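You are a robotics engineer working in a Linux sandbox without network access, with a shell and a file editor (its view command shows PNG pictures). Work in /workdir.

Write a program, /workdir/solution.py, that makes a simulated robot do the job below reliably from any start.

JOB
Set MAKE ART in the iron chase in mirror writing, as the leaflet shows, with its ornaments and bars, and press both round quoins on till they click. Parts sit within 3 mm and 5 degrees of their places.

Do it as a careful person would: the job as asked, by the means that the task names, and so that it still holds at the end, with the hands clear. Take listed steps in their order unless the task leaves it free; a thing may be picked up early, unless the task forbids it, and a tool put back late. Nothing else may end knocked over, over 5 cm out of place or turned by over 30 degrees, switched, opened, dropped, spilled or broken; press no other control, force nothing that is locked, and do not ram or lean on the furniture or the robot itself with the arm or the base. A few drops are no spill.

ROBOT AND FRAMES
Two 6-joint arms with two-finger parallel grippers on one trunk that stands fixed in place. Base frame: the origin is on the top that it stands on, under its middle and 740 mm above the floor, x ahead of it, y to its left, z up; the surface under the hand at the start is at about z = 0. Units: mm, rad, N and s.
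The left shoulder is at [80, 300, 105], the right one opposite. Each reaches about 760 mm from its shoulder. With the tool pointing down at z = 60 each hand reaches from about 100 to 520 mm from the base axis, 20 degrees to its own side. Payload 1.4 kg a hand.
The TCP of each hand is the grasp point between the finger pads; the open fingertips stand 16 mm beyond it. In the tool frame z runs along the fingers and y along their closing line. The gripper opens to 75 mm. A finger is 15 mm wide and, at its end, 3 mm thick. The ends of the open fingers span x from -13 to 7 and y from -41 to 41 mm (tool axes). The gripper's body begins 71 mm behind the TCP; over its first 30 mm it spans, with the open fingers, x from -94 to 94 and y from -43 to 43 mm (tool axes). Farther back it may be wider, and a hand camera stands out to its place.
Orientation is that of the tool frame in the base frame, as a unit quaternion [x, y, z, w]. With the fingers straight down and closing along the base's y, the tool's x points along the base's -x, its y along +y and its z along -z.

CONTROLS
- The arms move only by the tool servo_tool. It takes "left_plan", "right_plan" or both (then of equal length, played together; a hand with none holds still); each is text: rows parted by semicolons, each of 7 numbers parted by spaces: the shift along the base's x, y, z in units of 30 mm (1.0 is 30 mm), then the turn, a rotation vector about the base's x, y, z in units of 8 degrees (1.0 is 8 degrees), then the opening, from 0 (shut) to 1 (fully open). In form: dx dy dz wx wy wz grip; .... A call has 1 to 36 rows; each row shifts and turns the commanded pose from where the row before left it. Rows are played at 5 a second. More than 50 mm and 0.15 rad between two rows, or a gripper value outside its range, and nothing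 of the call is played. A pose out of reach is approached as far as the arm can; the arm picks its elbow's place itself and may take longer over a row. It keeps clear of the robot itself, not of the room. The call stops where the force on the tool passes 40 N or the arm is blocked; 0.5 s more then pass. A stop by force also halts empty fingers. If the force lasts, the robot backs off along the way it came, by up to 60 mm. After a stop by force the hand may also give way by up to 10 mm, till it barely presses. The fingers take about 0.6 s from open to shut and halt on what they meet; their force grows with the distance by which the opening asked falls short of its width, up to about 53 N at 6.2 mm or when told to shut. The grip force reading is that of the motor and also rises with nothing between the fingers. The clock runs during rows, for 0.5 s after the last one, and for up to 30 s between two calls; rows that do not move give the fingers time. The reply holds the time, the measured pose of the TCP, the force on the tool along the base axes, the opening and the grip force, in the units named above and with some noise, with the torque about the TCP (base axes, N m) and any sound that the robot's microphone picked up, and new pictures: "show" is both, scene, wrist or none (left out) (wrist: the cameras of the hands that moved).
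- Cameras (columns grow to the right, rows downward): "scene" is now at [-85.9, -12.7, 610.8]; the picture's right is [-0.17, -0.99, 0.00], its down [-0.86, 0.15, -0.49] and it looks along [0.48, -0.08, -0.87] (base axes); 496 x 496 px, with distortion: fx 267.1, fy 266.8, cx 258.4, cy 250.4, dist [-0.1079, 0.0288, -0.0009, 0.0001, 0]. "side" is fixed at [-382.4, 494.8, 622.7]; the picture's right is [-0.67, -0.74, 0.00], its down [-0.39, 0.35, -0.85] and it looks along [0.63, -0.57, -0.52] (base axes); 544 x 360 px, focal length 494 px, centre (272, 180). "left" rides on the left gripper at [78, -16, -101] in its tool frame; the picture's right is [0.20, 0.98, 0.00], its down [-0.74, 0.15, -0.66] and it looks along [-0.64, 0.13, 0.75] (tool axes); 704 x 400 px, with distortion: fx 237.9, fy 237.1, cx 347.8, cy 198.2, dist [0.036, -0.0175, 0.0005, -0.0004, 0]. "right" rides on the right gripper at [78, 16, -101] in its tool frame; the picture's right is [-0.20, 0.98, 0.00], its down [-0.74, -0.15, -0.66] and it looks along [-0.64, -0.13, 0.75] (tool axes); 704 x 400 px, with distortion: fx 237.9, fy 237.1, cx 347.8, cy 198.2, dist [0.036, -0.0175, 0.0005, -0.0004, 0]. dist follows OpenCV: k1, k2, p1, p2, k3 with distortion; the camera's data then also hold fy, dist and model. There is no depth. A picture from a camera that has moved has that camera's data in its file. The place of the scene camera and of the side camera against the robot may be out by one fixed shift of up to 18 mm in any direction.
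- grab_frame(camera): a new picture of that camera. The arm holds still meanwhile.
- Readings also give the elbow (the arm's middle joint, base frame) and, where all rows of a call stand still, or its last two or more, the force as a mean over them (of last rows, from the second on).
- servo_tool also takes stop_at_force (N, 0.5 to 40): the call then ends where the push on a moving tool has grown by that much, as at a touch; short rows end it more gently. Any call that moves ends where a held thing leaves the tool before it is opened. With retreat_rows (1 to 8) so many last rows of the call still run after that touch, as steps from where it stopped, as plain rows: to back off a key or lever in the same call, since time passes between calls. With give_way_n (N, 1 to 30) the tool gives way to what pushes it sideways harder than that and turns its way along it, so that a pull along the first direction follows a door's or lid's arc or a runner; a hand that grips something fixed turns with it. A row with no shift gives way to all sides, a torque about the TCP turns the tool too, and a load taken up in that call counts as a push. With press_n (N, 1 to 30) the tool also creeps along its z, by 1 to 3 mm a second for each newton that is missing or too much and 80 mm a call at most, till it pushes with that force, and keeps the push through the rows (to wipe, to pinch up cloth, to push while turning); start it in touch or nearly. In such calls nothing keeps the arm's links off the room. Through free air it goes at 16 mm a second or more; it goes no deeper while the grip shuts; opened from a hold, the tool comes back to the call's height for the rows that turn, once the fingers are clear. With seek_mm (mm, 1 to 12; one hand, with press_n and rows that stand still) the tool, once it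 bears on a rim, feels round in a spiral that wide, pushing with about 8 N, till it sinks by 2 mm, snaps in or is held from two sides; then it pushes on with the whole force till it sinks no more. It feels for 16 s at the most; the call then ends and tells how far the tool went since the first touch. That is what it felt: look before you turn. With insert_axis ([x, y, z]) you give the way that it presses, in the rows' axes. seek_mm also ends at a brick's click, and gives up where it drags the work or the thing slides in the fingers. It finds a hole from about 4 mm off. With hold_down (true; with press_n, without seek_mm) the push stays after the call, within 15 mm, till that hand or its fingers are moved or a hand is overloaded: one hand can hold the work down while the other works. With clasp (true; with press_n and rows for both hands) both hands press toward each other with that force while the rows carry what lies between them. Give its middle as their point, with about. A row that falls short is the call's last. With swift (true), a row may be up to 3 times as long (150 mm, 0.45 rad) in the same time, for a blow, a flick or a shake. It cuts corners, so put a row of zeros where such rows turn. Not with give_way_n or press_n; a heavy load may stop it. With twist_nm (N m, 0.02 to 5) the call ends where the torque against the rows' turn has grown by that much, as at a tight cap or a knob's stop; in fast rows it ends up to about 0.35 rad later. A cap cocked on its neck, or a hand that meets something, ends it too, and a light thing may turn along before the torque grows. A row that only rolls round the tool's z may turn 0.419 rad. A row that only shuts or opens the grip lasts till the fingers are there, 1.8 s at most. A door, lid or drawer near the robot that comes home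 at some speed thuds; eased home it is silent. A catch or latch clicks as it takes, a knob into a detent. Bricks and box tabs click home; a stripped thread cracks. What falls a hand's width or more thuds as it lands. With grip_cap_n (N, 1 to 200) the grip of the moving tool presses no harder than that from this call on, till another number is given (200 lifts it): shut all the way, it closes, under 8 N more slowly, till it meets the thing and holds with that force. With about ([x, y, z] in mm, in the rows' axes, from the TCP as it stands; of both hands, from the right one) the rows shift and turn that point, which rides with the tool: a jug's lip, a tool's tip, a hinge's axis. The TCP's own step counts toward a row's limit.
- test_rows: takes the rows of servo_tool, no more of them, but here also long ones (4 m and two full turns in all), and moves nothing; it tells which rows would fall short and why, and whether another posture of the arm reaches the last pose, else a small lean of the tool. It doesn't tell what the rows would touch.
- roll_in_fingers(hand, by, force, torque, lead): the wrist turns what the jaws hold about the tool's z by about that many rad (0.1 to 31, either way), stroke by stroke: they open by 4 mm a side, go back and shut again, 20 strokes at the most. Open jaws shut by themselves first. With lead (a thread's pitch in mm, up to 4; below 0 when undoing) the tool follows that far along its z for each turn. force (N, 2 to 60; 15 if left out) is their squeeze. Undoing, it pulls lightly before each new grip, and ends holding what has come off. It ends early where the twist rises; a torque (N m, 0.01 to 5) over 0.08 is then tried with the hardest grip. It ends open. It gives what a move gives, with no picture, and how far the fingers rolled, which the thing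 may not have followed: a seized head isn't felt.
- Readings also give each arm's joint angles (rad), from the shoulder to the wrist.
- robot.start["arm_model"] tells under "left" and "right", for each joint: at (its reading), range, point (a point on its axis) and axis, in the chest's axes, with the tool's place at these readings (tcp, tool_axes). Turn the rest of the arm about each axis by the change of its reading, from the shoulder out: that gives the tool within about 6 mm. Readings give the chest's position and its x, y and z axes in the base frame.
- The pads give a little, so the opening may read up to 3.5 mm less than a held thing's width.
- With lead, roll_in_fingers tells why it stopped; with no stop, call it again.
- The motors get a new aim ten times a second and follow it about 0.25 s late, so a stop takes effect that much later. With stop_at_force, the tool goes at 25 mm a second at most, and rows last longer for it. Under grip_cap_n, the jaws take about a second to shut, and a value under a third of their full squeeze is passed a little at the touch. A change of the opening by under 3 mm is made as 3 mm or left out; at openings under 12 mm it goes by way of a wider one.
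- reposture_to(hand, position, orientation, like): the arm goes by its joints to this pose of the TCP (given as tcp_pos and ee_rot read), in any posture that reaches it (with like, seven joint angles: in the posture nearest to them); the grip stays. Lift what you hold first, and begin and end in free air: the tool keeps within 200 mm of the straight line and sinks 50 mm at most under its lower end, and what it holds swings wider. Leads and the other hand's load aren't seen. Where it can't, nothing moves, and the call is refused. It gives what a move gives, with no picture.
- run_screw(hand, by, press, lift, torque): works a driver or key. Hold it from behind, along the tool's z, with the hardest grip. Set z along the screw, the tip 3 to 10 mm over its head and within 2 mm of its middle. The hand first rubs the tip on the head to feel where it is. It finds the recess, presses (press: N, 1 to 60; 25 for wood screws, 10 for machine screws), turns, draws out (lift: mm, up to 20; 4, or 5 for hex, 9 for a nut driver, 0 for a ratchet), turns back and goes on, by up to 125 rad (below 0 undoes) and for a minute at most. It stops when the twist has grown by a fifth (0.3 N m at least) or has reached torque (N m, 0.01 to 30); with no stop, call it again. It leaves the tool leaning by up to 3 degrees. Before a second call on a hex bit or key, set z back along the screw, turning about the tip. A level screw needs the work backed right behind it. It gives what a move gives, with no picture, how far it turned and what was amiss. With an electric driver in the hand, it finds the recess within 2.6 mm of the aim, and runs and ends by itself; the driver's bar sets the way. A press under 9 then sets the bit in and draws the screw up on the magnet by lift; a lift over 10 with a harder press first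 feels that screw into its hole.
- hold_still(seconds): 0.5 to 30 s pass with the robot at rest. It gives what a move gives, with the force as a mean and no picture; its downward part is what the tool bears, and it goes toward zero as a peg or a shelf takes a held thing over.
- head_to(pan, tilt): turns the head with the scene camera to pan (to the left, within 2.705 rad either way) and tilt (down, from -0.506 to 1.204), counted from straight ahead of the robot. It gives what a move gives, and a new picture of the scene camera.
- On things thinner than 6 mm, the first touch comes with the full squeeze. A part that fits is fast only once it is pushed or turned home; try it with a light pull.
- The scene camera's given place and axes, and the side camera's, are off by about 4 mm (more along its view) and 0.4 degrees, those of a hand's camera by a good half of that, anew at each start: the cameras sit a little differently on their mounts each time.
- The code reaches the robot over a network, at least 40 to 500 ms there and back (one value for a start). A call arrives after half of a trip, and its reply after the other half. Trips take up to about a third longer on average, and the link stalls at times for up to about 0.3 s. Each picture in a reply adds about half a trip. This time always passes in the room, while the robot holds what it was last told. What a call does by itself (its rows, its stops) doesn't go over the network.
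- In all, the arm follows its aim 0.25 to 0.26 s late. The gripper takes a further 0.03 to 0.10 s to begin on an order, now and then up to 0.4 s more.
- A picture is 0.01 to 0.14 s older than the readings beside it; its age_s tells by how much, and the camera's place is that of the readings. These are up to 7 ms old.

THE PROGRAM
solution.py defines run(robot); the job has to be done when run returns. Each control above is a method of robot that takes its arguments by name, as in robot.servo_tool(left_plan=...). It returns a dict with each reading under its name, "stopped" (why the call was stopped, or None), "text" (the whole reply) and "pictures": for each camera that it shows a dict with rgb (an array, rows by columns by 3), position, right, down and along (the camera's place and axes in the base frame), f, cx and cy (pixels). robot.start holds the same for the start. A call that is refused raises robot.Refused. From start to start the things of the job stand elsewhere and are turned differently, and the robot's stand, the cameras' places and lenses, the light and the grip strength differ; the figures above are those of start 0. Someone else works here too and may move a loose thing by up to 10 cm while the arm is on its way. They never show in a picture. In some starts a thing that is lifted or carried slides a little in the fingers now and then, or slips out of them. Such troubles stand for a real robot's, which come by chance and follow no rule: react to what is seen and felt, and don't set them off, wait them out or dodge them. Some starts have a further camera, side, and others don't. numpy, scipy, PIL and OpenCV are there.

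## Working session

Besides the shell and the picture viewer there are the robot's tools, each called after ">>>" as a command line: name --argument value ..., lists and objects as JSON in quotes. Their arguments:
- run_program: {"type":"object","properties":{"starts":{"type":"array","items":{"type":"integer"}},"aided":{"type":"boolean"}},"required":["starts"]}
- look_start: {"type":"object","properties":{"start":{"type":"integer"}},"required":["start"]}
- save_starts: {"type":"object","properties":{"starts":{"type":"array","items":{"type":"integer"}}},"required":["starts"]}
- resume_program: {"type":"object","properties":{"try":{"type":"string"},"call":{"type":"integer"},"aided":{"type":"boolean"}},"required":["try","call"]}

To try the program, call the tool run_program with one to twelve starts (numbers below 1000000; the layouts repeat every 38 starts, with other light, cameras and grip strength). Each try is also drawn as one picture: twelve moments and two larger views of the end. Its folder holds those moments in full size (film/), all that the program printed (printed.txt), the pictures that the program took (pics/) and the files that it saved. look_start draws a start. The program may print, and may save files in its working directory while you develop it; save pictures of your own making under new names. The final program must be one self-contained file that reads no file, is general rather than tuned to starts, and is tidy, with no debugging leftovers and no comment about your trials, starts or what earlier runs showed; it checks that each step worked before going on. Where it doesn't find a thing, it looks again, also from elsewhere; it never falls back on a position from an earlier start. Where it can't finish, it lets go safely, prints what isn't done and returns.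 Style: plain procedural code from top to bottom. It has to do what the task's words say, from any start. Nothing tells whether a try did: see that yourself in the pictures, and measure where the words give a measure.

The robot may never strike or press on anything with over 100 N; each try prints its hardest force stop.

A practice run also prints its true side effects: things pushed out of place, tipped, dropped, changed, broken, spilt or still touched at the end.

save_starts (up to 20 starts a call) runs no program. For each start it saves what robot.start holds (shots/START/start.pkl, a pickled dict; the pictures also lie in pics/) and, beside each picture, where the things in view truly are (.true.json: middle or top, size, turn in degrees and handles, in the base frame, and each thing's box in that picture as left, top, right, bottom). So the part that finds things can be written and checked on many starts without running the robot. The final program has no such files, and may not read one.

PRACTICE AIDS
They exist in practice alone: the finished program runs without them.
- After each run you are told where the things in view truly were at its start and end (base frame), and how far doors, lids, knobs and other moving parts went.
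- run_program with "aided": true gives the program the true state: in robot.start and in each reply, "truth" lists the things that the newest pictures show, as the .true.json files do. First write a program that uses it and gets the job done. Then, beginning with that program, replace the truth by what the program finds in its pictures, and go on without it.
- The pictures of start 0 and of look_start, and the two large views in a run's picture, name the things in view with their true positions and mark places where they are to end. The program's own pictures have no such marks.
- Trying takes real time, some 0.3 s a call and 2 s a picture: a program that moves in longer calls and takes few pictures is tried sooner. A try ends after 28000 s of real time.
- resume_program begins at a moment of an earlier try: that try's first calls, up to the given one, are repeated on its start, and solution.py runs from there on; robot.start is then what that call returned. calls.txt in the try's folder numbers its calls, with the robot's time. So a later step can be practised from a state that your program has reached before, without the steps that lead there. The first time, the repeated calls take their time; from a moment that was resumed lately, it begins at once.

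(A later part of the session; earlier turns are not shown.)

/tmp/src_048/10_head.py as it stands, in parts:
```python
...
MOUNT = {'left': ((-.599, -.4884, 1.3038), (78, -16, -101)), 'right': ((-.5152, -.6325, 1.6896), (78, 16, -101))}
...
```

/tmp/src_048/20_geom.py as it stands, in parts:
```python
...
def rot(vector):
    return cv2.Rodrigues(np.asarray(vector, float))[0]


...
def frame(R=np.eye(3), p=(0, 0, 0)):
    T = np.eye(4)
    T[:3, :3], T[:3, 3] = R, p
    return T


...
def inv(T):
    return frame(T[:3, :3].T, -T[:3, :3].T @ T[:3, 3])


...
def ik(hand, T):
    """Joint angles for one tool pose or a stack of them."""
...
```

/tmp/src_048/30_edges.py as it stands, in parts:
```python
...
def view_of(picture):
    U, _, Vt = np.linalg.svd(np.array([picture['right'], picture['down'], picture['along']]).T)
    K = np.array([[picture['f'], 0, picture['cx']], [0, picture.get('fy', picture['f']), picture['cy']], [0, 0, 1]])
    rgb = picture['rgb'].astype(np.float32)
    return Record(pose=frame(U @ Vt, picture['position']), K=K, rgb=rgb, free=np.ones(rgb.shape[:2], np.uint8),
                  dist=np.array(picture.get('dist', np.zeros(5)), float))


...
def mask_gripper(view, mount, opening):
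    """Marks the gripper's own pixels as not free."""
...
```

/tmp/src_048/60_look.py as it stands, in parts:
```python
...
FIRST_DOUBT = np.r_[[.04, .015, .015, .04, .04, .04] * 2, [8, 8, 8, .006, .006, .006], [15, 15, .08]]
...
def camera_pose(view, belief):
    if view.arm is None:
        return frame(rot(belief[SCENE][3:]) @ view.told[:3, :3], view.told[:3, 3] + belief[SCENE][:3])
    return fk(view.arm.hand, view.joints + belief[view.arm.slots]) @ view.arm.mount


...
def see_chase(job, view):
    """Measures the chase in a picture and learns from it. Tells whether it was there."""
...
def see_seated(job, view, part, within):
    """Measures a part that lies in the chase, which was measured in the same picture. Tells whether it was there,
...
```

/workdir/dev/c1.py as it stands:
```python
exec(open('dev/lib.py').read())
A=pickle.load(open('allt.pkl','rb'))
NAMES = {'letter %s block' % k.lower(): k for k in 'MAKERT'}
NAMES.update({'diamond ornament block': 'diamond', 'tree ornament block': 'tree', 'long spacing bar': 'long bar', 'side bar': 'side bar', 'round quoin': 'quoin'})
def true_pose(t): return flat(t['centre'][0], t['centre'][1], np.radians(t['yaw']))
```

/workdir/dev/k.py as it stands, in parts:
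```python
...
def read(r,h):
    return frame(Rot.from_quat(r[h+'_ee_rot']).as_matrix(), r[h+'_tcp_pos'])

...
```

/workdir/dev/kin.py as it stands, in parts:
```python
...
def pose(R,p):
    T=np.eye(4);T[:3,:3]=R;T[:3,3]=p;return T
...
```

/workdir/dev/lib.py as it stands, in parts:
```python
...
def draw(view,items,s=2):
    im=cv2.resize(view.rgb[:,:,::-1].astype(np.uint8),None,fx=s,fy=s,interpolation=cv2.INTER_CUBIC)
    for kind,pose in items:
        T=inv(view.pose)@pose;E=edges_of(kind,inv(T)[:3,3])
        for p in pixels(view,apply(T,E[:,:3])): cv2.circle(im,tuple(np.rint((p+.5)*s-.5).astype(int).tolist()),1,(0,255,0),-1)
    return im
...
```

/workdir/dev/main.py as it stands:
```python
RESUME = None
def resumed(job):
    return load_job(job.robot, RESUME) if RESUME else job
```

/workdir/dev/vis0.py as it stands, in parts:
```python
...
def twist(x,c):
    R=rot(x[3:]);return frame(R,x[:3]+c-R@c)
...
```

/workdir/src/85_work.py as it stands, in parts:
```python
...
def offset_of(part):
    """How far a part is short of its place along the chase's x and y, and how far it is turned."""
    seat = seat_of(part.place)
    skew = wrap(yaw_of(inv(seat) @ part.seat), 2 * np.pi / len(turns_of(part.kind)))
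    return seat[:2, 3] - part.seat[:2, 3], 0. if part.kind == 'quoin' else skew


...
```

View /workdir/v/a.png

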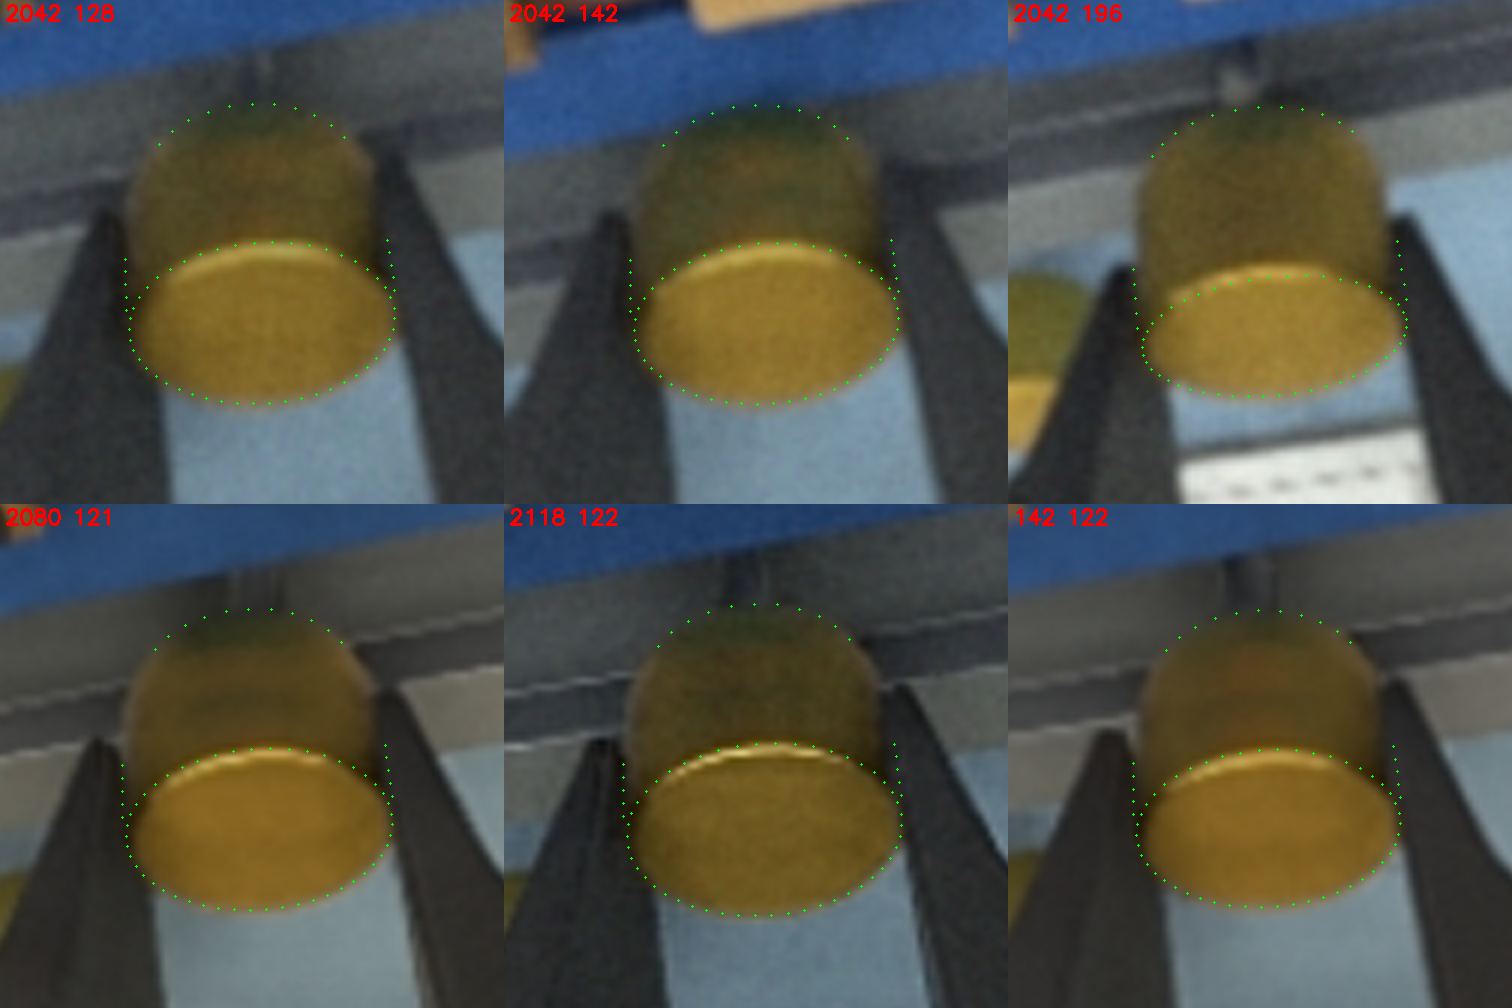

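```bash
cd /workdir; sed -n 1,30p src/30_edges.py; sed -n 35,84p src/50_move.py; sed -n 200,314p src/50_move.py; sed -n 96,145p src/40_room.py
```

```text
# ---------------------------------------------------------------- fitting a thing's edges to a picture

def view_of(picture):
    U, _, Vt = np.linalg.svd(np.array([picture['right'], picture['down'], picture['along']]).T)
    K = np.array([[picture['f'], 0, picture['cx']], [0, picture.get('fy', picture['f']), picture['cy']], [0, 0, 1]])
    rgb = picture['rgb'].astype(np.float32)
    return Record(pose=frame(U @ Vt, picture['position']), K=K, rgb=rgb, free=np.ones(rgb.shape[:2], np.uint8),
                  dist=np.array(picture.get('dist', np.zeros(5)), float))


def pixels(view, points):
    """Pixel places of points given in the camera's frame."""
    depth = np.maximum(points[..., 2], 1e-3)
    x, y = points[..., 0] / depth, points[..., 1] / depth
    k1, k2, p1, p2, k3 = view.dist
    r = np.minimum(x * x + y * y, 3.6)
    u, v = x * k + 2 * p1 * x * y + p2 * (r + 2 * x * x), y * k + 2 * p2 * x * y + p1 * (r + 2 * y * y)
    return np.clip(np.stack([view.K[0, 0] * u + view.K[0, 2], view.K[1, 1] * v + view.K[1, 2]], -1), -9999, 9999)


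def sample(image, uv, how=cv2.INTER_LINEAR):
    uv = uv.astype(np.float32)
    return cv2.remap(image, uv[..., 0], uv[..., 1], how, borderValue=0)


def line(a, b, step, trim=1.5):
    """Rows of point and direction along an edge."""
    a, b = np.array(a, float), np.array(b, float)
    length = np.linalg.norm(b - a)
def rows_for(hand, a, b):
    step = twist_between(fk(hand, a), fk(hand, b))
    return int(max(np.linalg.norm(step[:3]) / 38, np.linalg.norm(step[3:]) / .125)) + 1


def rows_through(arm, commands):
    """The plan that takes the arm's command through these joint angles, one row for each."""
    poses = [fk(arm.hand, q) for q in [arm.aim, *commands]]
    rows = [np.r_[(b[:3, 3] - a[:3, 3]) / 30, np.degrees(turn_of(b[:3, :3] @ a[:3, :3].T)) / 8, arm.asked / 75]
            for a, b in zip(poses, poses[1:])]
    return {arm.hand + '_plan': '; '.join(' '.join('%.5f' % value for value in row) for row in rows)}


def playable(job, arm, commands):
    """How many of these joint commands the robot would play before the arm came too near to its own body."""
    places = np.array([fk(arm.hand, q)[:3, 3] for q in commands])
    if np.abs(np.subtract(commands, arm.aim)).max() == 0 or distances(places, robot_boxes()).min() > 170:
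        return len(commands)
    short = re.search(r'fall short: row (\d+)', job.robot.test_rows(**rows_through(arm, commands))['text'])
    return int(short[1]) - 1 if short else len(commands)


def send(job, arm, commands, still=2, **options):
    """Plays one row for each of the joint commands, then rows that stand still, and takes the readings."""
    stops = [arm.aim] + [np.clip(q, JOINT_LOW, JOINT_HIGH) for q in commands]
    commands = [q for a, b in zip(stops, stops[1:]) for q in np.linspace(a, b, rows_for(arm.hand, a, b) + 1)[1:]]
    commands += [stops[-1]] * still
    while commands:
        batch, commands = commands[:36], commands[36:]
        count = playable(job, arm, batch)
        barred, batch = count < len(batch), batch[:count] or [arm.aim]
        reply = job.robot.servo_tool(**rows_through(arm, batch), **options)
        q = read_joints(arm.hand, reply)
        arm.play = np.clip(arm.play - q + arm.q, -BACKLASH, BACKLASH)
        arm.q, arm.opening, arm.parked = q, reply[arm.hand + '_opening'], False
        arm.aim = q if reply['stopped'] else batch[-1]
        trace('send', job, arm, reply)  #D
        if barred: trace('say', job, 'BARRED', count)  #D
        job.clicked |= re.search('heard:.*(snap|click)', reply['text']) is not None
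        reply['stopped'] = reply['stopped'] or barred or 'out of reach' in reply['text']
        if reply['stopped']:
            break
    if arm.load is not None and arm.asked == 0:
        if reply['stopped'] and still > 1:
            send(job, arm, [], still=1)
        if arm.opening < arm.load.width - 7:
            lose(job, arm.load, tool_pose(job, arm), 'the %s slipped out of the fingers')
    return reply




def set_opening(job, arm, opening):
    arm.asked = float(np.clip(opening, 0, 75))
    return send(job, arm, [], still=4)


def balls_of(arm):
    balls = hand_balls(arm.hand, max(arm.opening, arm.asked))
    return balls if arm.load is None else np.vstack([balls, part_balls(arm.load.kind, arm.load.in_hand)])


def swing(hand, start, goal, balls):
    """Poses from start to goal, even in the joints and in the height of the hand's lowest point."""
    q0, q1 = ik(hand, start), ik(hand, goal)
    coarse = [fk(hand, q) for q in np.linspace(q0, q1, 7)]
    need = max(max(np.linalg.norm(d[:3]) / 30, np.linalg.norm(d[3:]) / .115)
               for d in map(twist_between, coarse, coarse[1:]))
    count = int(6 * need) + 1
    heights = np.linspace(lowest(start, balls), lowest(goal, balls), count + 1)
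    poses = [fk(hand, q) for q in np.linspace(q0, q1, count + 1)]
    return [raised(T, height - lowest(T, balls)) for T, height in zip(poses, heights)][1:]


def drawn_in(hand, pose, balls, radius, height):
    """The pose pulled toward the arm's foot, with the hand's lowest point at a height."""
    wrist = apply(pose, WRIST_AT) - BASE[hand]
    inward = wrist[:2] * min(0, radius / np.linalg.norm(wrist[:2]) - 1)
    return shift(*inward, height - lowest(pose, balls)) @ pose


def folded(arm, yaw, height=35., lean=.2):
    return tool(BASE[arm.hand] + rot([0, 0, yaw]) @ (185, 0, height), yaw, lean)


def find_route(job, arm, goal, beyond=()):
    """Joint angles that take the hand over the things on the table and round the tall ones, or None.
    The robot must allow them, and the joint angles beyond as well."""
    start, balls = tool_pose(job, arm), balls_of(arm)
    berths = [(boxes, min(wanted, clearance([start, goal], balls, boxes) - 1))
              for boxes, wanted in [(obstacles(job, arm), 8), (job.tins, 8)] + [([b], 28) for b in job.furniture]]
    wrist_berth = min(22, wrist_room(job, arm.hand, [start, goal]).min() - 1)
    routes = [[]] + [[drawn_in(arm.hand, T, balls, radius, height) for T in ends]
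                     for height in (45, 80, 130) for radius in (600, 380, 320, 260, 200)
                     for ends in ([start], [goal], [start, goal])]
    routes += [[folded(arm, ik(arm.hand, T)[0], *high) for T in (start, goal)] for high in ((120, .5), (260, 1.1))]
    best, found = -.7, None
    for route in routes:
        stops = [start] + route + [goal]
        poses = [T for a, b in zip(stops, stops[1:]) for T in swing(arm.hand, a, b, balls)]
        if not reachable(job, arm, poses, .01).all():
            continue
        spare = min((clearance(poses, balls, boxes) - berth) / max(berth, 8) for boxes, berth in berths)
        spare = min(spare, (wrist_room(job, arm.hand, poses).min() - wrist_berth) / 22)
        if spare > best:
            joints = list(ik(arm.hand, np.array(poses)))
            some = joints[::-1 - len(joints) // 28][::-1]
            count = playable(job, arm, np.array(some + list(beyond)) - job.belief[arm.slots])
            if count == len(some) + len(beyond):
                best, found = spare, joints
            if best >= 0 or len(some) - 1 <= count < len(some) + len(beyond):
                break
    trace('travel', job, arm, best, [round(berth) for _, berth in berths], route)  #D
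    return found


def travel(job, arm, goal):
    """Takes the hand to a pose by a clear route. Tells whether it got there."""
    joints = find_route(job, arm, goal)
    if joints is None:
        return False
    joints = [true_joints(job, arm)] + joints
    eased = [np.mean(joints[:2], 0)] + joints[1:-1] + [np.mean(joints[-2:], 0), joints[-1]]
    arrived = not follow(job, arm, eased)['stopped'] and np.abs(miss(job, arm, goal)).max() < 15
    if arrived:
        runs_free(arm)
    return arrived


def rise(job, arm, height=40.):
    """Lifts the hand straight up till its lowest point is at that height, at first by a fine move."""
    for short in (2, 6):
        here, pose = true_joints(job, arm), tool_pose(job, arm)
        lift = height - lowest(pose, balls_of(arm))
        if lift > short:
            far = lift > 18 and reachable(job, arm, [raised(pose, lift)], .01)[0]
            first = fine_joints(arm.hand, here, raised(pose, 15 if far else lift))
            rest = straight(arm.hand, fk(arm.hand, first), raised(pose, lift), 10) if far else []
            if follow(job, arm, list(np.linspace(here, first, 4)[1:]) + rest)['stopped']:
                outward = rot([0, 0, here[0]]) @ (4 * short, 0, 0)
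                glide(job, arm, shift(*outward) @ raised(pose, lift))


def park(job, arm):
    """Folds an arm away to its own side."""
    if arm.parked:
        return
    rise(job, arm)
    side, balls = np.sign(BASE[arm.hand][1]), balls_of(arm)
    for need in (45, 20):
        for yaw in side * np.array([.6, .9, .3, 1.2, 1.5, 0]):
            goal = folded(arm, yaw)
            if clearance([goal], balls, obstacles(job)) > need and travel(job, arm, goal):
                arm.parked, arm.rest = True, yaw
                return
    raise GiveUp('the %s arm finds no way to its resting place' % arm.hand)


def use(job, hand):
    """The arm to work with, once the other one is out of the way."""
    park(job, job.arms[HANDS[1 - HANDS.index(hand)]])
    job.hand = hand
    return job.arms[hand]




def pose_of(job, part):
    return part.pose if part.seat is None else job.chase @ part.seat


def obstacles(job, arm=None, near=None, without=None):
    """Boxes for all that the arm's hand must not meet; with near, parts far from that point are left out."""
    boxes = drawn_back(robot_boxes(), without) if without is not None and without.seat is None else robot_boxes()
    boxes += job.furniture + chase_boxes(job.chase)[:4]
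    boxes += [box(flat(*BASE[other.hand][:2], other.rest), (-170, -65, 125), (265, 65, 480))
              for other in job.arms.values() if arm is not None and other is not arm]
    boxes += [box(job.chase, (x - 3, y - 3, 0), (x + 3, y + 3, PIN_TOP)) for x, y in PINS]
    for part in job.parts:
        if part is without or part.held:
            continue
        pose = pose_of(job, part)
        if near is None or np.linalg.norm(pose[:2, 3] - near[:2]) < 220:
            into, low, high = part_box(part.kind, pose)
            boxes.append((into, low, high + (0, 0, 1.5 if part.kind in GLYPHS else 0)))
    return boxes


def foot_room(hand, poses):
    """About how much nearer to the foot of an arm the robot would let this hand come, at each of the poses."""
    balls = np.array([(-20, 22, -54, 108), (-20, -22, -54, 108), (*MOUNT[hand][1], 76), (-2, 0, 6, 75)])
    points = np.einsum('pij,nj->pni', poses[:, :3, :3], balls[:, :3]) + poses[:, None, :3, 3]
    points -= np.where(points[..., 1:2] > 0, BASE['left'], BASE['right'])
    points[..., 2] = np.maximum(points[..., 2] - 19, 0)
    return (np.linalg.norm(points, axis=2) - balls[:, 3]).min(1)


def wrist_room(job, hand, poses):
    """How far the housing that stands out ahead of the wrist is from the leaflet and the wall, at each pose."""
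    poses = np.array(poses)
    joints = ik(hand, poses)
    yaw, pitch = joints[:, 0], joints[:, 1:4].sum(1)
    ahead = np.c_[np.cos(yaw) * np.cos(pitch), np.sin(yaw) * np.cos(pitch), -np.sin(pitch)]
    return distances(poses[:, :3, :3] @ WRIST_AT + poses[:, :3, 3] + 50 * ahead, job.furniture) - 55


def reachable(job, arm, poses, margin=.04):
    poses = np.array(poses)
    return (joint_room(ik(arm.hand, poses) - job.belief[arm.slots]) > margin) & (foot_room(arm.hand, poses) > -20)


def raised(pose, by):
    return shift(0, 0, by) @ pose
```

```bash
cd /workdir; cat > dev/w5.py <<'EOF'
exec(open('/workdir/dev/c1.py').read())
def trace(what,job,*a):
    if what=='fit': print('   fit',a[1],'%.2f'%a[2].share,a[2].count,a[2].expected,a[2].twist[:3])
st=sorted(glob.glob('runs/049_start2042/state_*.pkl'))[-1]
ims=[]
for k in (966,968,970):
  for within in (2.5,4.,6.):
    job=Record(**pickle.load(open(st,'rb')))
    job.parts=[p for p in job.parts if p.place is not None and p.place!=13]
    j=json.load(open(f'runs/048_start2042/pics/{k}_right.json')); j['rgb']=cv2.imread(f'runs/048_start2042/pics/{k}_right.png')[:,:,::-1]
    view=view_of(j); arm=view.arm=job.arms['right']
    told=view.pose@inv(frame(rot(MOUNT['right'][0]),MOUNT['right'][1]))
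    view.joints=ik('right',told); view.pose=camera_pose(view,job.belief); mask_gripper(view,arm.mount,75)
    job.doubt=job.doubt+np.diag(FIRST_DOUBT**2)*.05
    print(k,within,see_chase(job,view))
    part=next(p for p in job.parts if p.place==10)
    print('  ',see_seated(job,view,part,within),offset_of(part))
  ims.append(draw(view,[('long bar',job.chase@part.seat)],2)[:440,:1000] if k==966 else draw(view,[('long bar',job.chase@part.seat)],2)[:440,200:1200])
cv2.imwrite('v/a.png',np.vstack(ims))
EOF
python3 dev/w5.py
```

```text
   fit chase 1.00 211 211 [-2.33 -1.88  0.52]
966 2.5 True
   fit long bar 1.00 42 42 [-1.26  2.05  0.01]
   True (array([-9.74, -2.05]), np.float64(-0.023575530190337535))
   fit chase 1.00 211 211 [-2.33 -1.88  0.52]
966 4.0 True
   fit long bar 1.00 42 42 [-2.31  2.05  0.01]
   True (array([-9.69, -2.05]), np.float64(-0.024004706504407558))
   fit chase 1.00 211 211 [-2.33 -1.88  0.52]
966 6.0 True
   fit long bar 1.00 42 42 [-1.38  2.05  0.  ]
   True (array([-9.62, -2.05]), np.float64(-0.02412612022689431))
   fit chase 0.90 159 177 [-1.78  0.19  0.54]
968 2.5 True
   fit long bar 0.54 63 116 [0.23 2.58 0.  ]
   True (array([-0.23, -2.58]), np.float64(-0.026878685796503987))
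   fit chase 0.90 159 177 [-1.78  0.19  0.54]
968 4.0 True
   fit long bar 0.59 66 111 [-0.74  2.63  0.  ]
   True (array([ 0.74, -2.63]), np.float64(-0.027724850313241012))
   fit chase 0.90 159 177 [-1.78  0.19  0.54]
968 6.0 True
   fit long bar 0.79 133 169 [ -2.58 -10.9    0.04]
   True (array([ 2.58, 10.9 ]), np.float64(-0.028490421124066634))
   fit chase 0.94 233 249 [-0.68 -1.71  0.61]
970 2.5 True
   fit long bar 0.97 61 63 [ 1.07  2.11 -0.01]
   True (array([-1.07, -2.11]), np.float64(-0.027378158282568288))
   fit chase 0.94 233 249 [-0.68 -1.71  0.61]
970 4.0 True
   fit long bar 0.97 61 63 [ 1.07  2.13 -0.  ]
   True (array([-1.07, -2.13]), np.float64(-0.027980260692944903))
   fit chase 0.94 233 249 [-0.68 -1.71  0.61]
970 6.0 True
   fit long bar 0.97 61 63 [ 1.07  2.13 -0.  ]
   True (array([-1.07, -2.13]), np.float64(-0.02818839922676797))
```

View /workdir/v/a.png

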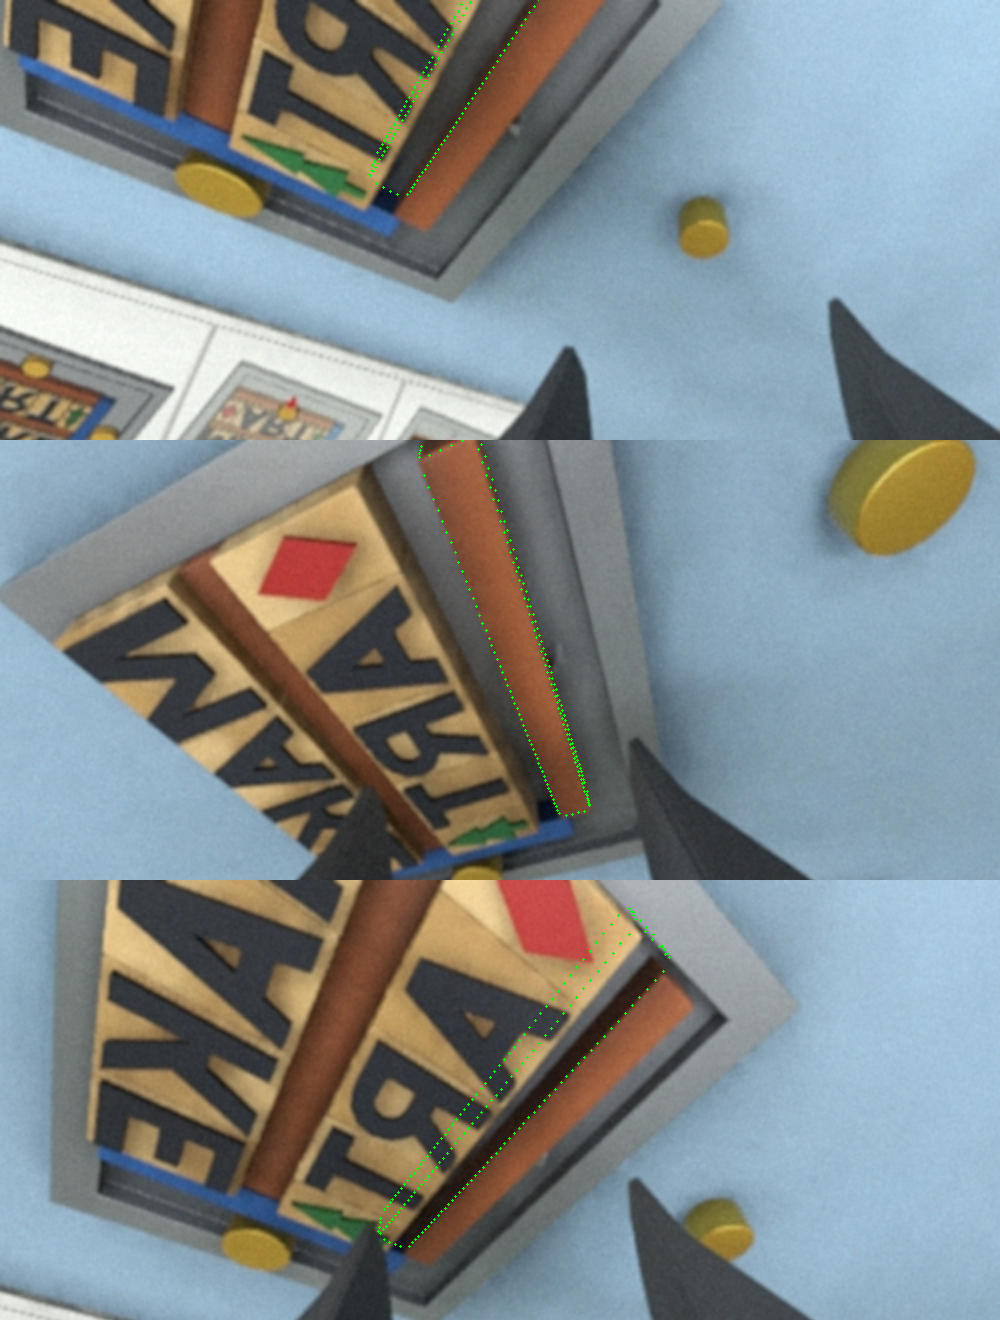

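```bash
cd /workdir && ls && wc -l src/* && diff -rq src /tmp/src_048; cat build.sh
```

```text
__pycache__
allt.pkl
build.sh
dev
fing.pkl
leaflets.pkl
parts.pkl
parts2.pkl
pics
rect.py
runs
shots
solution.py
src
start0
stats.py
t.sh
v
views.pkl
views2.pkl
    79 src/10_head.py
   124 src/20_geom.py
   238 src/30_edges.py
   145 src/40_room.py
   314 src/50_move.py
   232 src/60_look.py
   332 src/70_find.py
   245 src/80_plan.py
   206 src/85_work.py
    92 src/87_quoin.py
   174 src/90_run.py
  2181 total
#!/bin/bash
# usage: build.sh dev/main.py  (dev build)  |  build.sh final
cd /workdir
if [ "$1" = final ]; then cat src/*.py | grep -v '#D$' > solution.py; else cat src/*.py dev/hooks.py "$@" > solution.py; fi
python3 -m py_compile solution.py
```

```bash
cd /workdir && cat src/87_quoin*
```

```text
# ---------------------------------------------------------------- locking the form

# Where a quoin is aimed, try by try: toward its bar and along it.
AIMS = ((-.5, 0), (-.5, 0), (-1.3, 0), (-.5, 0), (-.5, 1.3), (-.5, -1.3), (.5, 0), (-.5, 0), (-2, 1.5), (-2, -1.5),
        (-.5, 0), (-.5, 0))
ENTRY = PIN_TOP - FLOOR - 2   # how high over its seat a quoin begins to take the pin


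def line_up(job, arm, over):
    """Holds a quoin so that a turn of the shoulder alone takes it to a pose in the chase."""
    settle(job, arm, above(arm, aim_at(job, arm, over), 11), 3., 3.)
    for _ in range(4):
        slacken(job, arm)
        goal = aim_at(job, arm, over)
        for turns in range(4):
            here = true_joints(job, arm)
            if turns == 3 or np.abs(fine_joints(arm.hand, here, goal) - here)[WRIST[:2]].max() < .003:
                break
            creep(job, arm, goal, WRIST, ease_off=False)
        if turns == 0:
            break
    return goal


def press_held(job, arm, seat):
    """Presses the held quoin down harder and harder while it is seen to be on its pin.
    Tells whether it is, and where it lies from its seat along the chase's axes."""
    for force, height in ((8, ENTRY), (26, ENTRY - 2.5), (33, ENTRY - 2.5)):
        aim_at(job, arm, seat)
        off = (inv(job.chase) @ tool_pose(job, arm) @ arm.load.in_hand - seat)[:3, 3]
        trace('say', job, 'quoin', force, off)  #D
        if not job.clicked and (off[2] > height or np.linalg.norm(off[:2]) > 4):
            return False, off
        if not job.clicked:
            bear(job, arm, arm.load.in_hand[:3, 3], (0, 0, -force))
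        if job.clicked:
            break
    return True, off


def set_quoin(job, arm, seat):
    """Lowers a quoin, now here and now there, till it goes onto its pin, and presses it on."""
    part, job.clicked, drift = arm.load, False, np.zeros(2)
    bar, to_bar = ('side bar', np.eye(2)) if seat[0, 3] < -50 else ('long bar', np.eye(2)[::-1])
    go_over(job, arm, job.chase @ seat @ inv(part.in_hand))
    for aim in AIMS @ to_bar:
        trace('say', job, 'peck', aim, drift)  #D
        goal = line_up(job, arm, shift(*(aim - drift), ENTRY) @ seat)
        creep(job, arm, raised(goal, -ENTRY - 3), SHOULDER)
        on_pin, off = press_held(job, arm, seat)
        if on_pin:
            let_go(job, arm, part.width + 10)
            part.seat, part.done = seat, job.clicked
            return
        drift = np.clip(drift + .5 * np.clip(off[:2] - aim, -3, 3), -3, 3)
        creep(job, arm, raised(goal, 11), SHOULDER)
    beside = max((other for other in job.parts if other.kind == bar and other.done), key=lambda other: other.place)
    beside.done, beside.pushes = False, [LENGTHWISE[bar]]
    arm.troubles.append(ik(arm.hand, goal))
    raise Setback('the quoin does not go onto its pin')


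def press_quoin(job, part):
    """Presses with the shut fingers on top of a quoin that hasn't clicked yet."""
    measure(job, part)
    if np.linalg.norm(offset_of(part)[0]) > 4:
        unseat(job, part)
    job.clicked, part.seat = False, seat_of(part.place)
    top = apply(job.chase @ part.seat, (0, 0, SIZE['quoin'][2]))
    ways = [(3 * lean ** 2 + .1 * (arm.hand != job.hand) + strain(job, arm, [pose])[0], arm, pose)
            for arm in job.arms.values() for lean in (0, .2, .4, -.2) for yaw in np.arange(12) * np.pi / 6
            for pose in [tool(top, yaw, lean) @ shift(-2, 0, -16)]]
    for _, arm, pose in sorted(ways, key=lambda way: way[0])[:20]:
        rise(job, use(job, arm.hand))
        arm.asked = 0.
        if can_work_at(job, arm, pose, 45):
            break
    over = inv(job.chase) @ pose
    arm.troubles.append(ik(arm.hand, pose))
    go_over(job, arm, pose, 20)
    keep_chase(job, look(job, arm))
    settle(job, arm, above(arm, job.chase @ over, 12), 1.5)
    creep(job, arm, job.chase @ raised(over, -4))
    for force in (33, 45):
        if not job.clicked:
            bear(job, arm, (2, 0, 16), (0, 0, -force))
    rise(job, arm)
    part.done = job.clicked
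    if not part.done:
        raise Setback('the quoin does not click')
```

```bash
cd /workdir && cat src/60_look*
```

```text
# ---------------------------------------------------------------- looking, and learning the arms' errors from it
# job.belief holds the offsets of both arms' joints, the error of the scene camera's pose, and x, y and turn of
# the chase; job.doubt is its covariance. Each look at the chase improves both.

SCENE, CHASE = slice(12, 18), slice(18, 21)
FIRST_DOUBT = np.r_[[.04, .015, .015, .04, .04, .04] * 2, [8, 8, 8, .006, .006, .006], [15, 15, .08]]
SLOP = spread_of(.6, .6, .6, .004, .004, .003)


def camera_pose(view, belief):
    if view.arm is None:
        return frame(rot(belief[SCENE][3:]) @ view.told[:3, :3], view.told[:3, 3] + belief[SCENE][:3])
    return fk(view.arm.hand, view.joints + belief[view.arm.slots]) @ view.arm.mount


def look(job, arm):
    reply = send(job, arm, [], still=1, show='wrist')
    view = view_of(reply['pictures'][arm.hand])
    view.arm, view.joints = arm, arm.q + arm.play
    view.pose = camera_pose(view, job.belief)
    mask_gripper(view, arm.mount, arm.opening + (0 if arm.load is None else 2))
    trace('look', job, arm, view, reply)  #D
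    return view


def scene_view(job, reply):
    view = view_of(reply['pictures']['scene'])
    view.arm, view.told = None, view.pose
    view.pose = camera_pose(view, job.belief)
    trace('look', job, None, view, reply)  #D
    return view


def find_mount(job, arm):
    """Measures where the hand's camera sits, from the fingers in its picture."""
    for opening in (75, 55, 65):
        set_opening(job, arm, opening)
        view = view_of(job.robot.grab_frame(camera=arm.hand)['pictures'][arm.hand])
        edges = finger_edges(arm.opening)
        fit = fit_edges(view, inv(arm.mount), spread_of(2.5, 2, 2.5, .002, .002, .002), lambda pose: edges)
        if fit.share > .7:
            arm.mount = inv(fit.pose)
            return
    raise GiveUp('the %s camera does not show its fingers' % arm.hand)


def belief_slopes(job, view, pose_for):
    """How the pose of a thing, as this camera sees it, changes with the belief."""
    seen = inv(camera_pose(view, job.belief)) @ pose_for(job.belief)
    steps = np.diag(FIRST_DOUBT * 1e-3)
    return np.stack([twist_between(seen, inv(camera_pose(view, job.belief + s)) @ pose_for(job.belief + s)) / s.sum()
                     for s in steps], 1)


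def covers_for(job, view, pose, without=None):
    """The parts that may hide a thing at that pose, as boxes in its frame."""
    covers = []
    for part in job.parts:
        if part is not without and (not part.held or view.arm is not None and part is view.arm.load):
            at = view.pose @ inv(view.arm.mount) @ part.in_hand if part.held else pose_of(job, part)
            if np.linalg.norm(at[:2, 3] - pose[:2, 3]) < 200:
                into, low, high = part_box(part.kind, inv(pose) @ at)
                covers.append((into, low - (.3, .3, 0), high + (.3, .3, 1.5)))
    return covers


def see_chase(job, view):
    """Measures the chase in a picture and learns from it. Tells whether it was there."""
    slopes = belief_slopes(job, view, lambda belief: flat(*belief[CHASE]))
    doubt = slopes @ job.doubt @ slopes.T + SLOP
    guess = flat(*job.belief[CHASE])
    fit = fit_thing(view, 'chase', guess, doubt, covers_for(job, view, job.chase))
    trace('fit', job, view, 'chase', fit, doubt)  #D
    if fit.share < (.55 if view.arm is None else .7) or fit.count < 35:
        return False
    gain = job.doubt @ slopes.T @ np.linalg.inv(doubt)
    job.belief = job.belief + gain @ fit.twist
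    job.doubt = job.doubt - gain @ (doubt - fit.doubt) @ gain.T
    seen = inv(view.pose) @ fit.pose
    view.pose = camera_pose(view, job.belief)
    job.chase = view.pose @ seen
    return True


def chase_may_have_moved(job, by):
    job.doubt[CHASE, CHASE] += spread_of(by, by, by / 120)


def keep_chase(job, view):
    """Measures the chase in a picture that has to show it."""
    if not see_chase(job, view):
        chase_may_have_moved(job, 6.)
        if not see_chase(job, view):
            job.chase_lost = True
            raise Setback('lost sight of the chase')


def reads_right(view, kind, pose):
    """Whether a block's face shows its own glyph the right way up, and no other glyph or turn fits it better."""
    if kind not in GLYPHS:
        return True
    half = SIZE[kind][0] / 2 - 1
    grid = np.stack(np.meshgrid(np.arange(-half, half + .1), np.arange(-20., 21), 22., indexing='ij'), -1)[:, :, 0]
    relief, seen = colour_at(view, apply(pose, grid), 'relief', 'seen')
    shown = seen > .99
    if shown.mean() < .55:
        return True
    likeness = {}
    for other in GLYPHS:
        for quarters in range(4):
            glyph = sample(SOFT_GLYPHS[other], ((grid @ rot([0, 0, quarters * np.pi / 2]))[..., :2] + 30) * 5)
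            likeness[other, quarters] = -np.corrcoef(glyph[shown], relief[shown])[0, 1] if glyph[shown].any() else 0
    trace('say', None, 'reads', kind, likeness[kind, 0], max(likeness.values()))  #D
    return likeness[kind, 0] > max(.55, max(likeness.values()) - .02)


def wrong_end(view, kind, pose):
    """Whether the top or underside that the view shows of a block or quoin looks like the opposite one.
    A block has its glyph on top, and a quoin has its bore below."""
    eye, (x, y, z) = apply(inv(pose), view.pose[:3, 3]), SIZE[kind]
    from_above, steps = eye[2] > 0, np.linspace(-.35, .35, 12)
    face = np.stack(np.meshgrid(x * steps, y * steps, z * from_above), -1)[:, :, 0]
    wood, seen = colour_at(view, apply(pose, face), 'block', 'seen')
    if kind in LENGTHWISE or seen.mean() < .6 or abs(eye[2] - z / 2) - z / 2 < .25 * np.linalg.norm(eye):
        return False
    if kind in GLYPHS:
        trace('say', None, 'wood', wood.sum() / seen.sum())  #D
        return (wood.sum() < .75 * seen.sum()) != from_above
    rings = np.array([circle(0, 0, z * from_above, radius, 16)[:, :3] for radius in (BORE / 2, BORE + 3)])
    inner, outer = np.log(sample(view.rgb, pixels(view, apply(inv(view.pose) @ pose, rings)))[..., 1] + 10)
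    trace('say', None, 'bore', np.median(np.abs(inner - outer)))  #D
    return (np.median(np.abs(inner - outer)) > .2) == from_above


def in_chase(job, point):
    return (np.abs(apply(inv(job.chase), point)[:2]) < INNER).all()


def level_at(job, arm, point):
    """How high the chase's floor or the table lies at a point, as this arm reckons. Its reckoning of the table is
    known from the blocks that it has picked."""
    if in_chase(job, point):
        return job.chase[2, 3] + FLOOR
    known = np.array(arm.levels).reshape(-1, 3)
    weights = 1 / (1.5 + (np.linalg.norm(known[:, :2] - point[:2], axis=1) / 80) ** 2)
    return weights @ known[:, 2] / (weights.sum() + .1)


def see_loose(job, view, part, within):
    """Measures a part that lies loose. Tells how well it fits the picture, from 0 if it wasn't there to 1."""
    guess = at_rest(part.kind, part.pose, level_at(job, view.arm, part.pose[:3, 3]))
    slopes, to_part = belief_slopes(job, view, lambda belief: guess), np.kron(np.eye(2), guess[:3, :3].T)
    covers, fit = covers_for(job, view, guess, part) + chase_boxes(inv(guess) @ job.chase), None
    for upward in (3.5,) if part.kind in GLYPHS else (1.5, 5.):
        if fit is None or fit.share < .8:
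            doubt = to_part @ spread_of(within, within, upward, .006, .006, within / 30) @ to_part.T
            other = fit_thing(view, part.kind, guess, slopes @ job.doubt @ slopes.T + doubt, covers,
                              plain=toppled(part))
            trace('fit', job, view, part.kind, other, doubt)  #D
            fit = other if fit is None or other.share > fit.share + .1 else fit
    if fit.share < .55 or fit.count < 20:
        return 0
    if part.kind in GLYPHS and not toppled(part):
        if not reads_right(view, part.kind, fit.pose):
            return 0
    elif not part.flipped and wrong_end(view, part.kind, fit.pose):
        if abs(guess[2, 2]) > .7:
            return 0
        part.flipped = True
        fit.pose = frame(rot([0, 0, np.pi]) @ fit.pose[:3, :3], apply(fit.pose, (0, 0, SIZE[part.kind][2])))
    part.pose = fit.pose
    return fit.share


def see_seated(job, view, part, within):
    """Measures a part that lies in the chase, which was measured in the same picture. Tells whether it was there,
    or gives None if too little of it could show."""
    guess = job.chase @ part.seat
    covers = covers_for(job, view, guess, part) + chase_boxes(inv(part.seat))[:4]
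    upward = 1.5 if part.kind == 'quoin' else .25
    doubt = spread_of(within, within, upward, .003, .003, 1.2 * within / max(SIZE[part.kind]))
    fit = fit_thing(view, part.kind, guess, doubt, covers)
    trace('fit', job, view, part.kind, fit, doubt)  #D
    if fit.share < .5 or fit.count < 15:
        return None if fit.expected < 30 else False
    if not reads_right(view, part.kind, fit.pose):
        return False
    part.seat = levelled(inv(job.chase) @ fit.pose, FLOOR)
    return True


def see_held(job, view, part):
    """Measures how a part sits between the fingers."""
    hand = view.pose @ inv(view.arm.mount)
    to_part = np.kron(np.eye(2), part.in_hand[:3, :3].T)
    for doubt in (spread_of(1.5, .4, 1.5, .01, .03, .01), spread_of(5, .4, 5, .01, .15, .01)):
        fit = fit_thing(view, part.kind, hand @ part.in_hand, to_part @ doubt @ to_part.T, held=True,
                        plain=toppled(part))
        trace('fit', job, view, part.kind, fit, doubt)  #D
        if fit.share > .55 and fit.count >= 15:
            part.in_hand = inv(hand) @ fit.pose
            return True
    return False


def look_pose(job, arm, point, height=130., turn=0., ahead=.36):
    """A pose from which the hand's camera sees a point well, or None. turn is counted from straight outward;
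    ahead is the angle from the way of the fingers at which the camera has the point."""
    outward = np.arctan2(*(point[:2] - BASE[arm.hand][:2])[::-1])
    options = sorted((2.5 * abs(angle - ahead) + 2 * abs(lean) + abs(other) + abs(up) / 60, angle, lean, other, up)
                     for angle in (ahead, .18, .55) for lean in (0, .2, .4, .6, -.25, -.5) for up in (0, 50, -35, 100)
                     for other in (0, -.5, .5, -1, 1, -1.5, 1.5))
    poses = []
    for _, angle, lean, other, up in options:
        pose = tool((0, 0, max(height + up, 60)), 0, lean)
        eye = apply(pose, MOUNT[arm.hand][1])
        back = eye[0] + eye[2] * np.tan(lean + angle)
        poses.append(flat(*point[:2], outward + turn + other) @ shift(-back, 0, 0) @ pose)
    balls, boxes = hand_balls(arm.hand, 75), obstacles(job, arm, point) + job.tins
    for pose, fits in zip(poses, reachable(job, arm, poses, .06) & (wrist_room(job, arm.hand, poses) > 20)):
        if fits and clearance([pose], balls, boxes) > 15 and clearance([pose], balls, job.furniture) > 26:
            return pose
    return None


def look_at(job, arm, point, **how):
    """Takes the hand to where it sees a point, and looks. Gives None if it can't get there."""
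    rise(job, arm)
    pose = look_pose(job, arm, point, **how)
    return look(job, arm) if pose is not None and travel(job, arm, pose) else None
```

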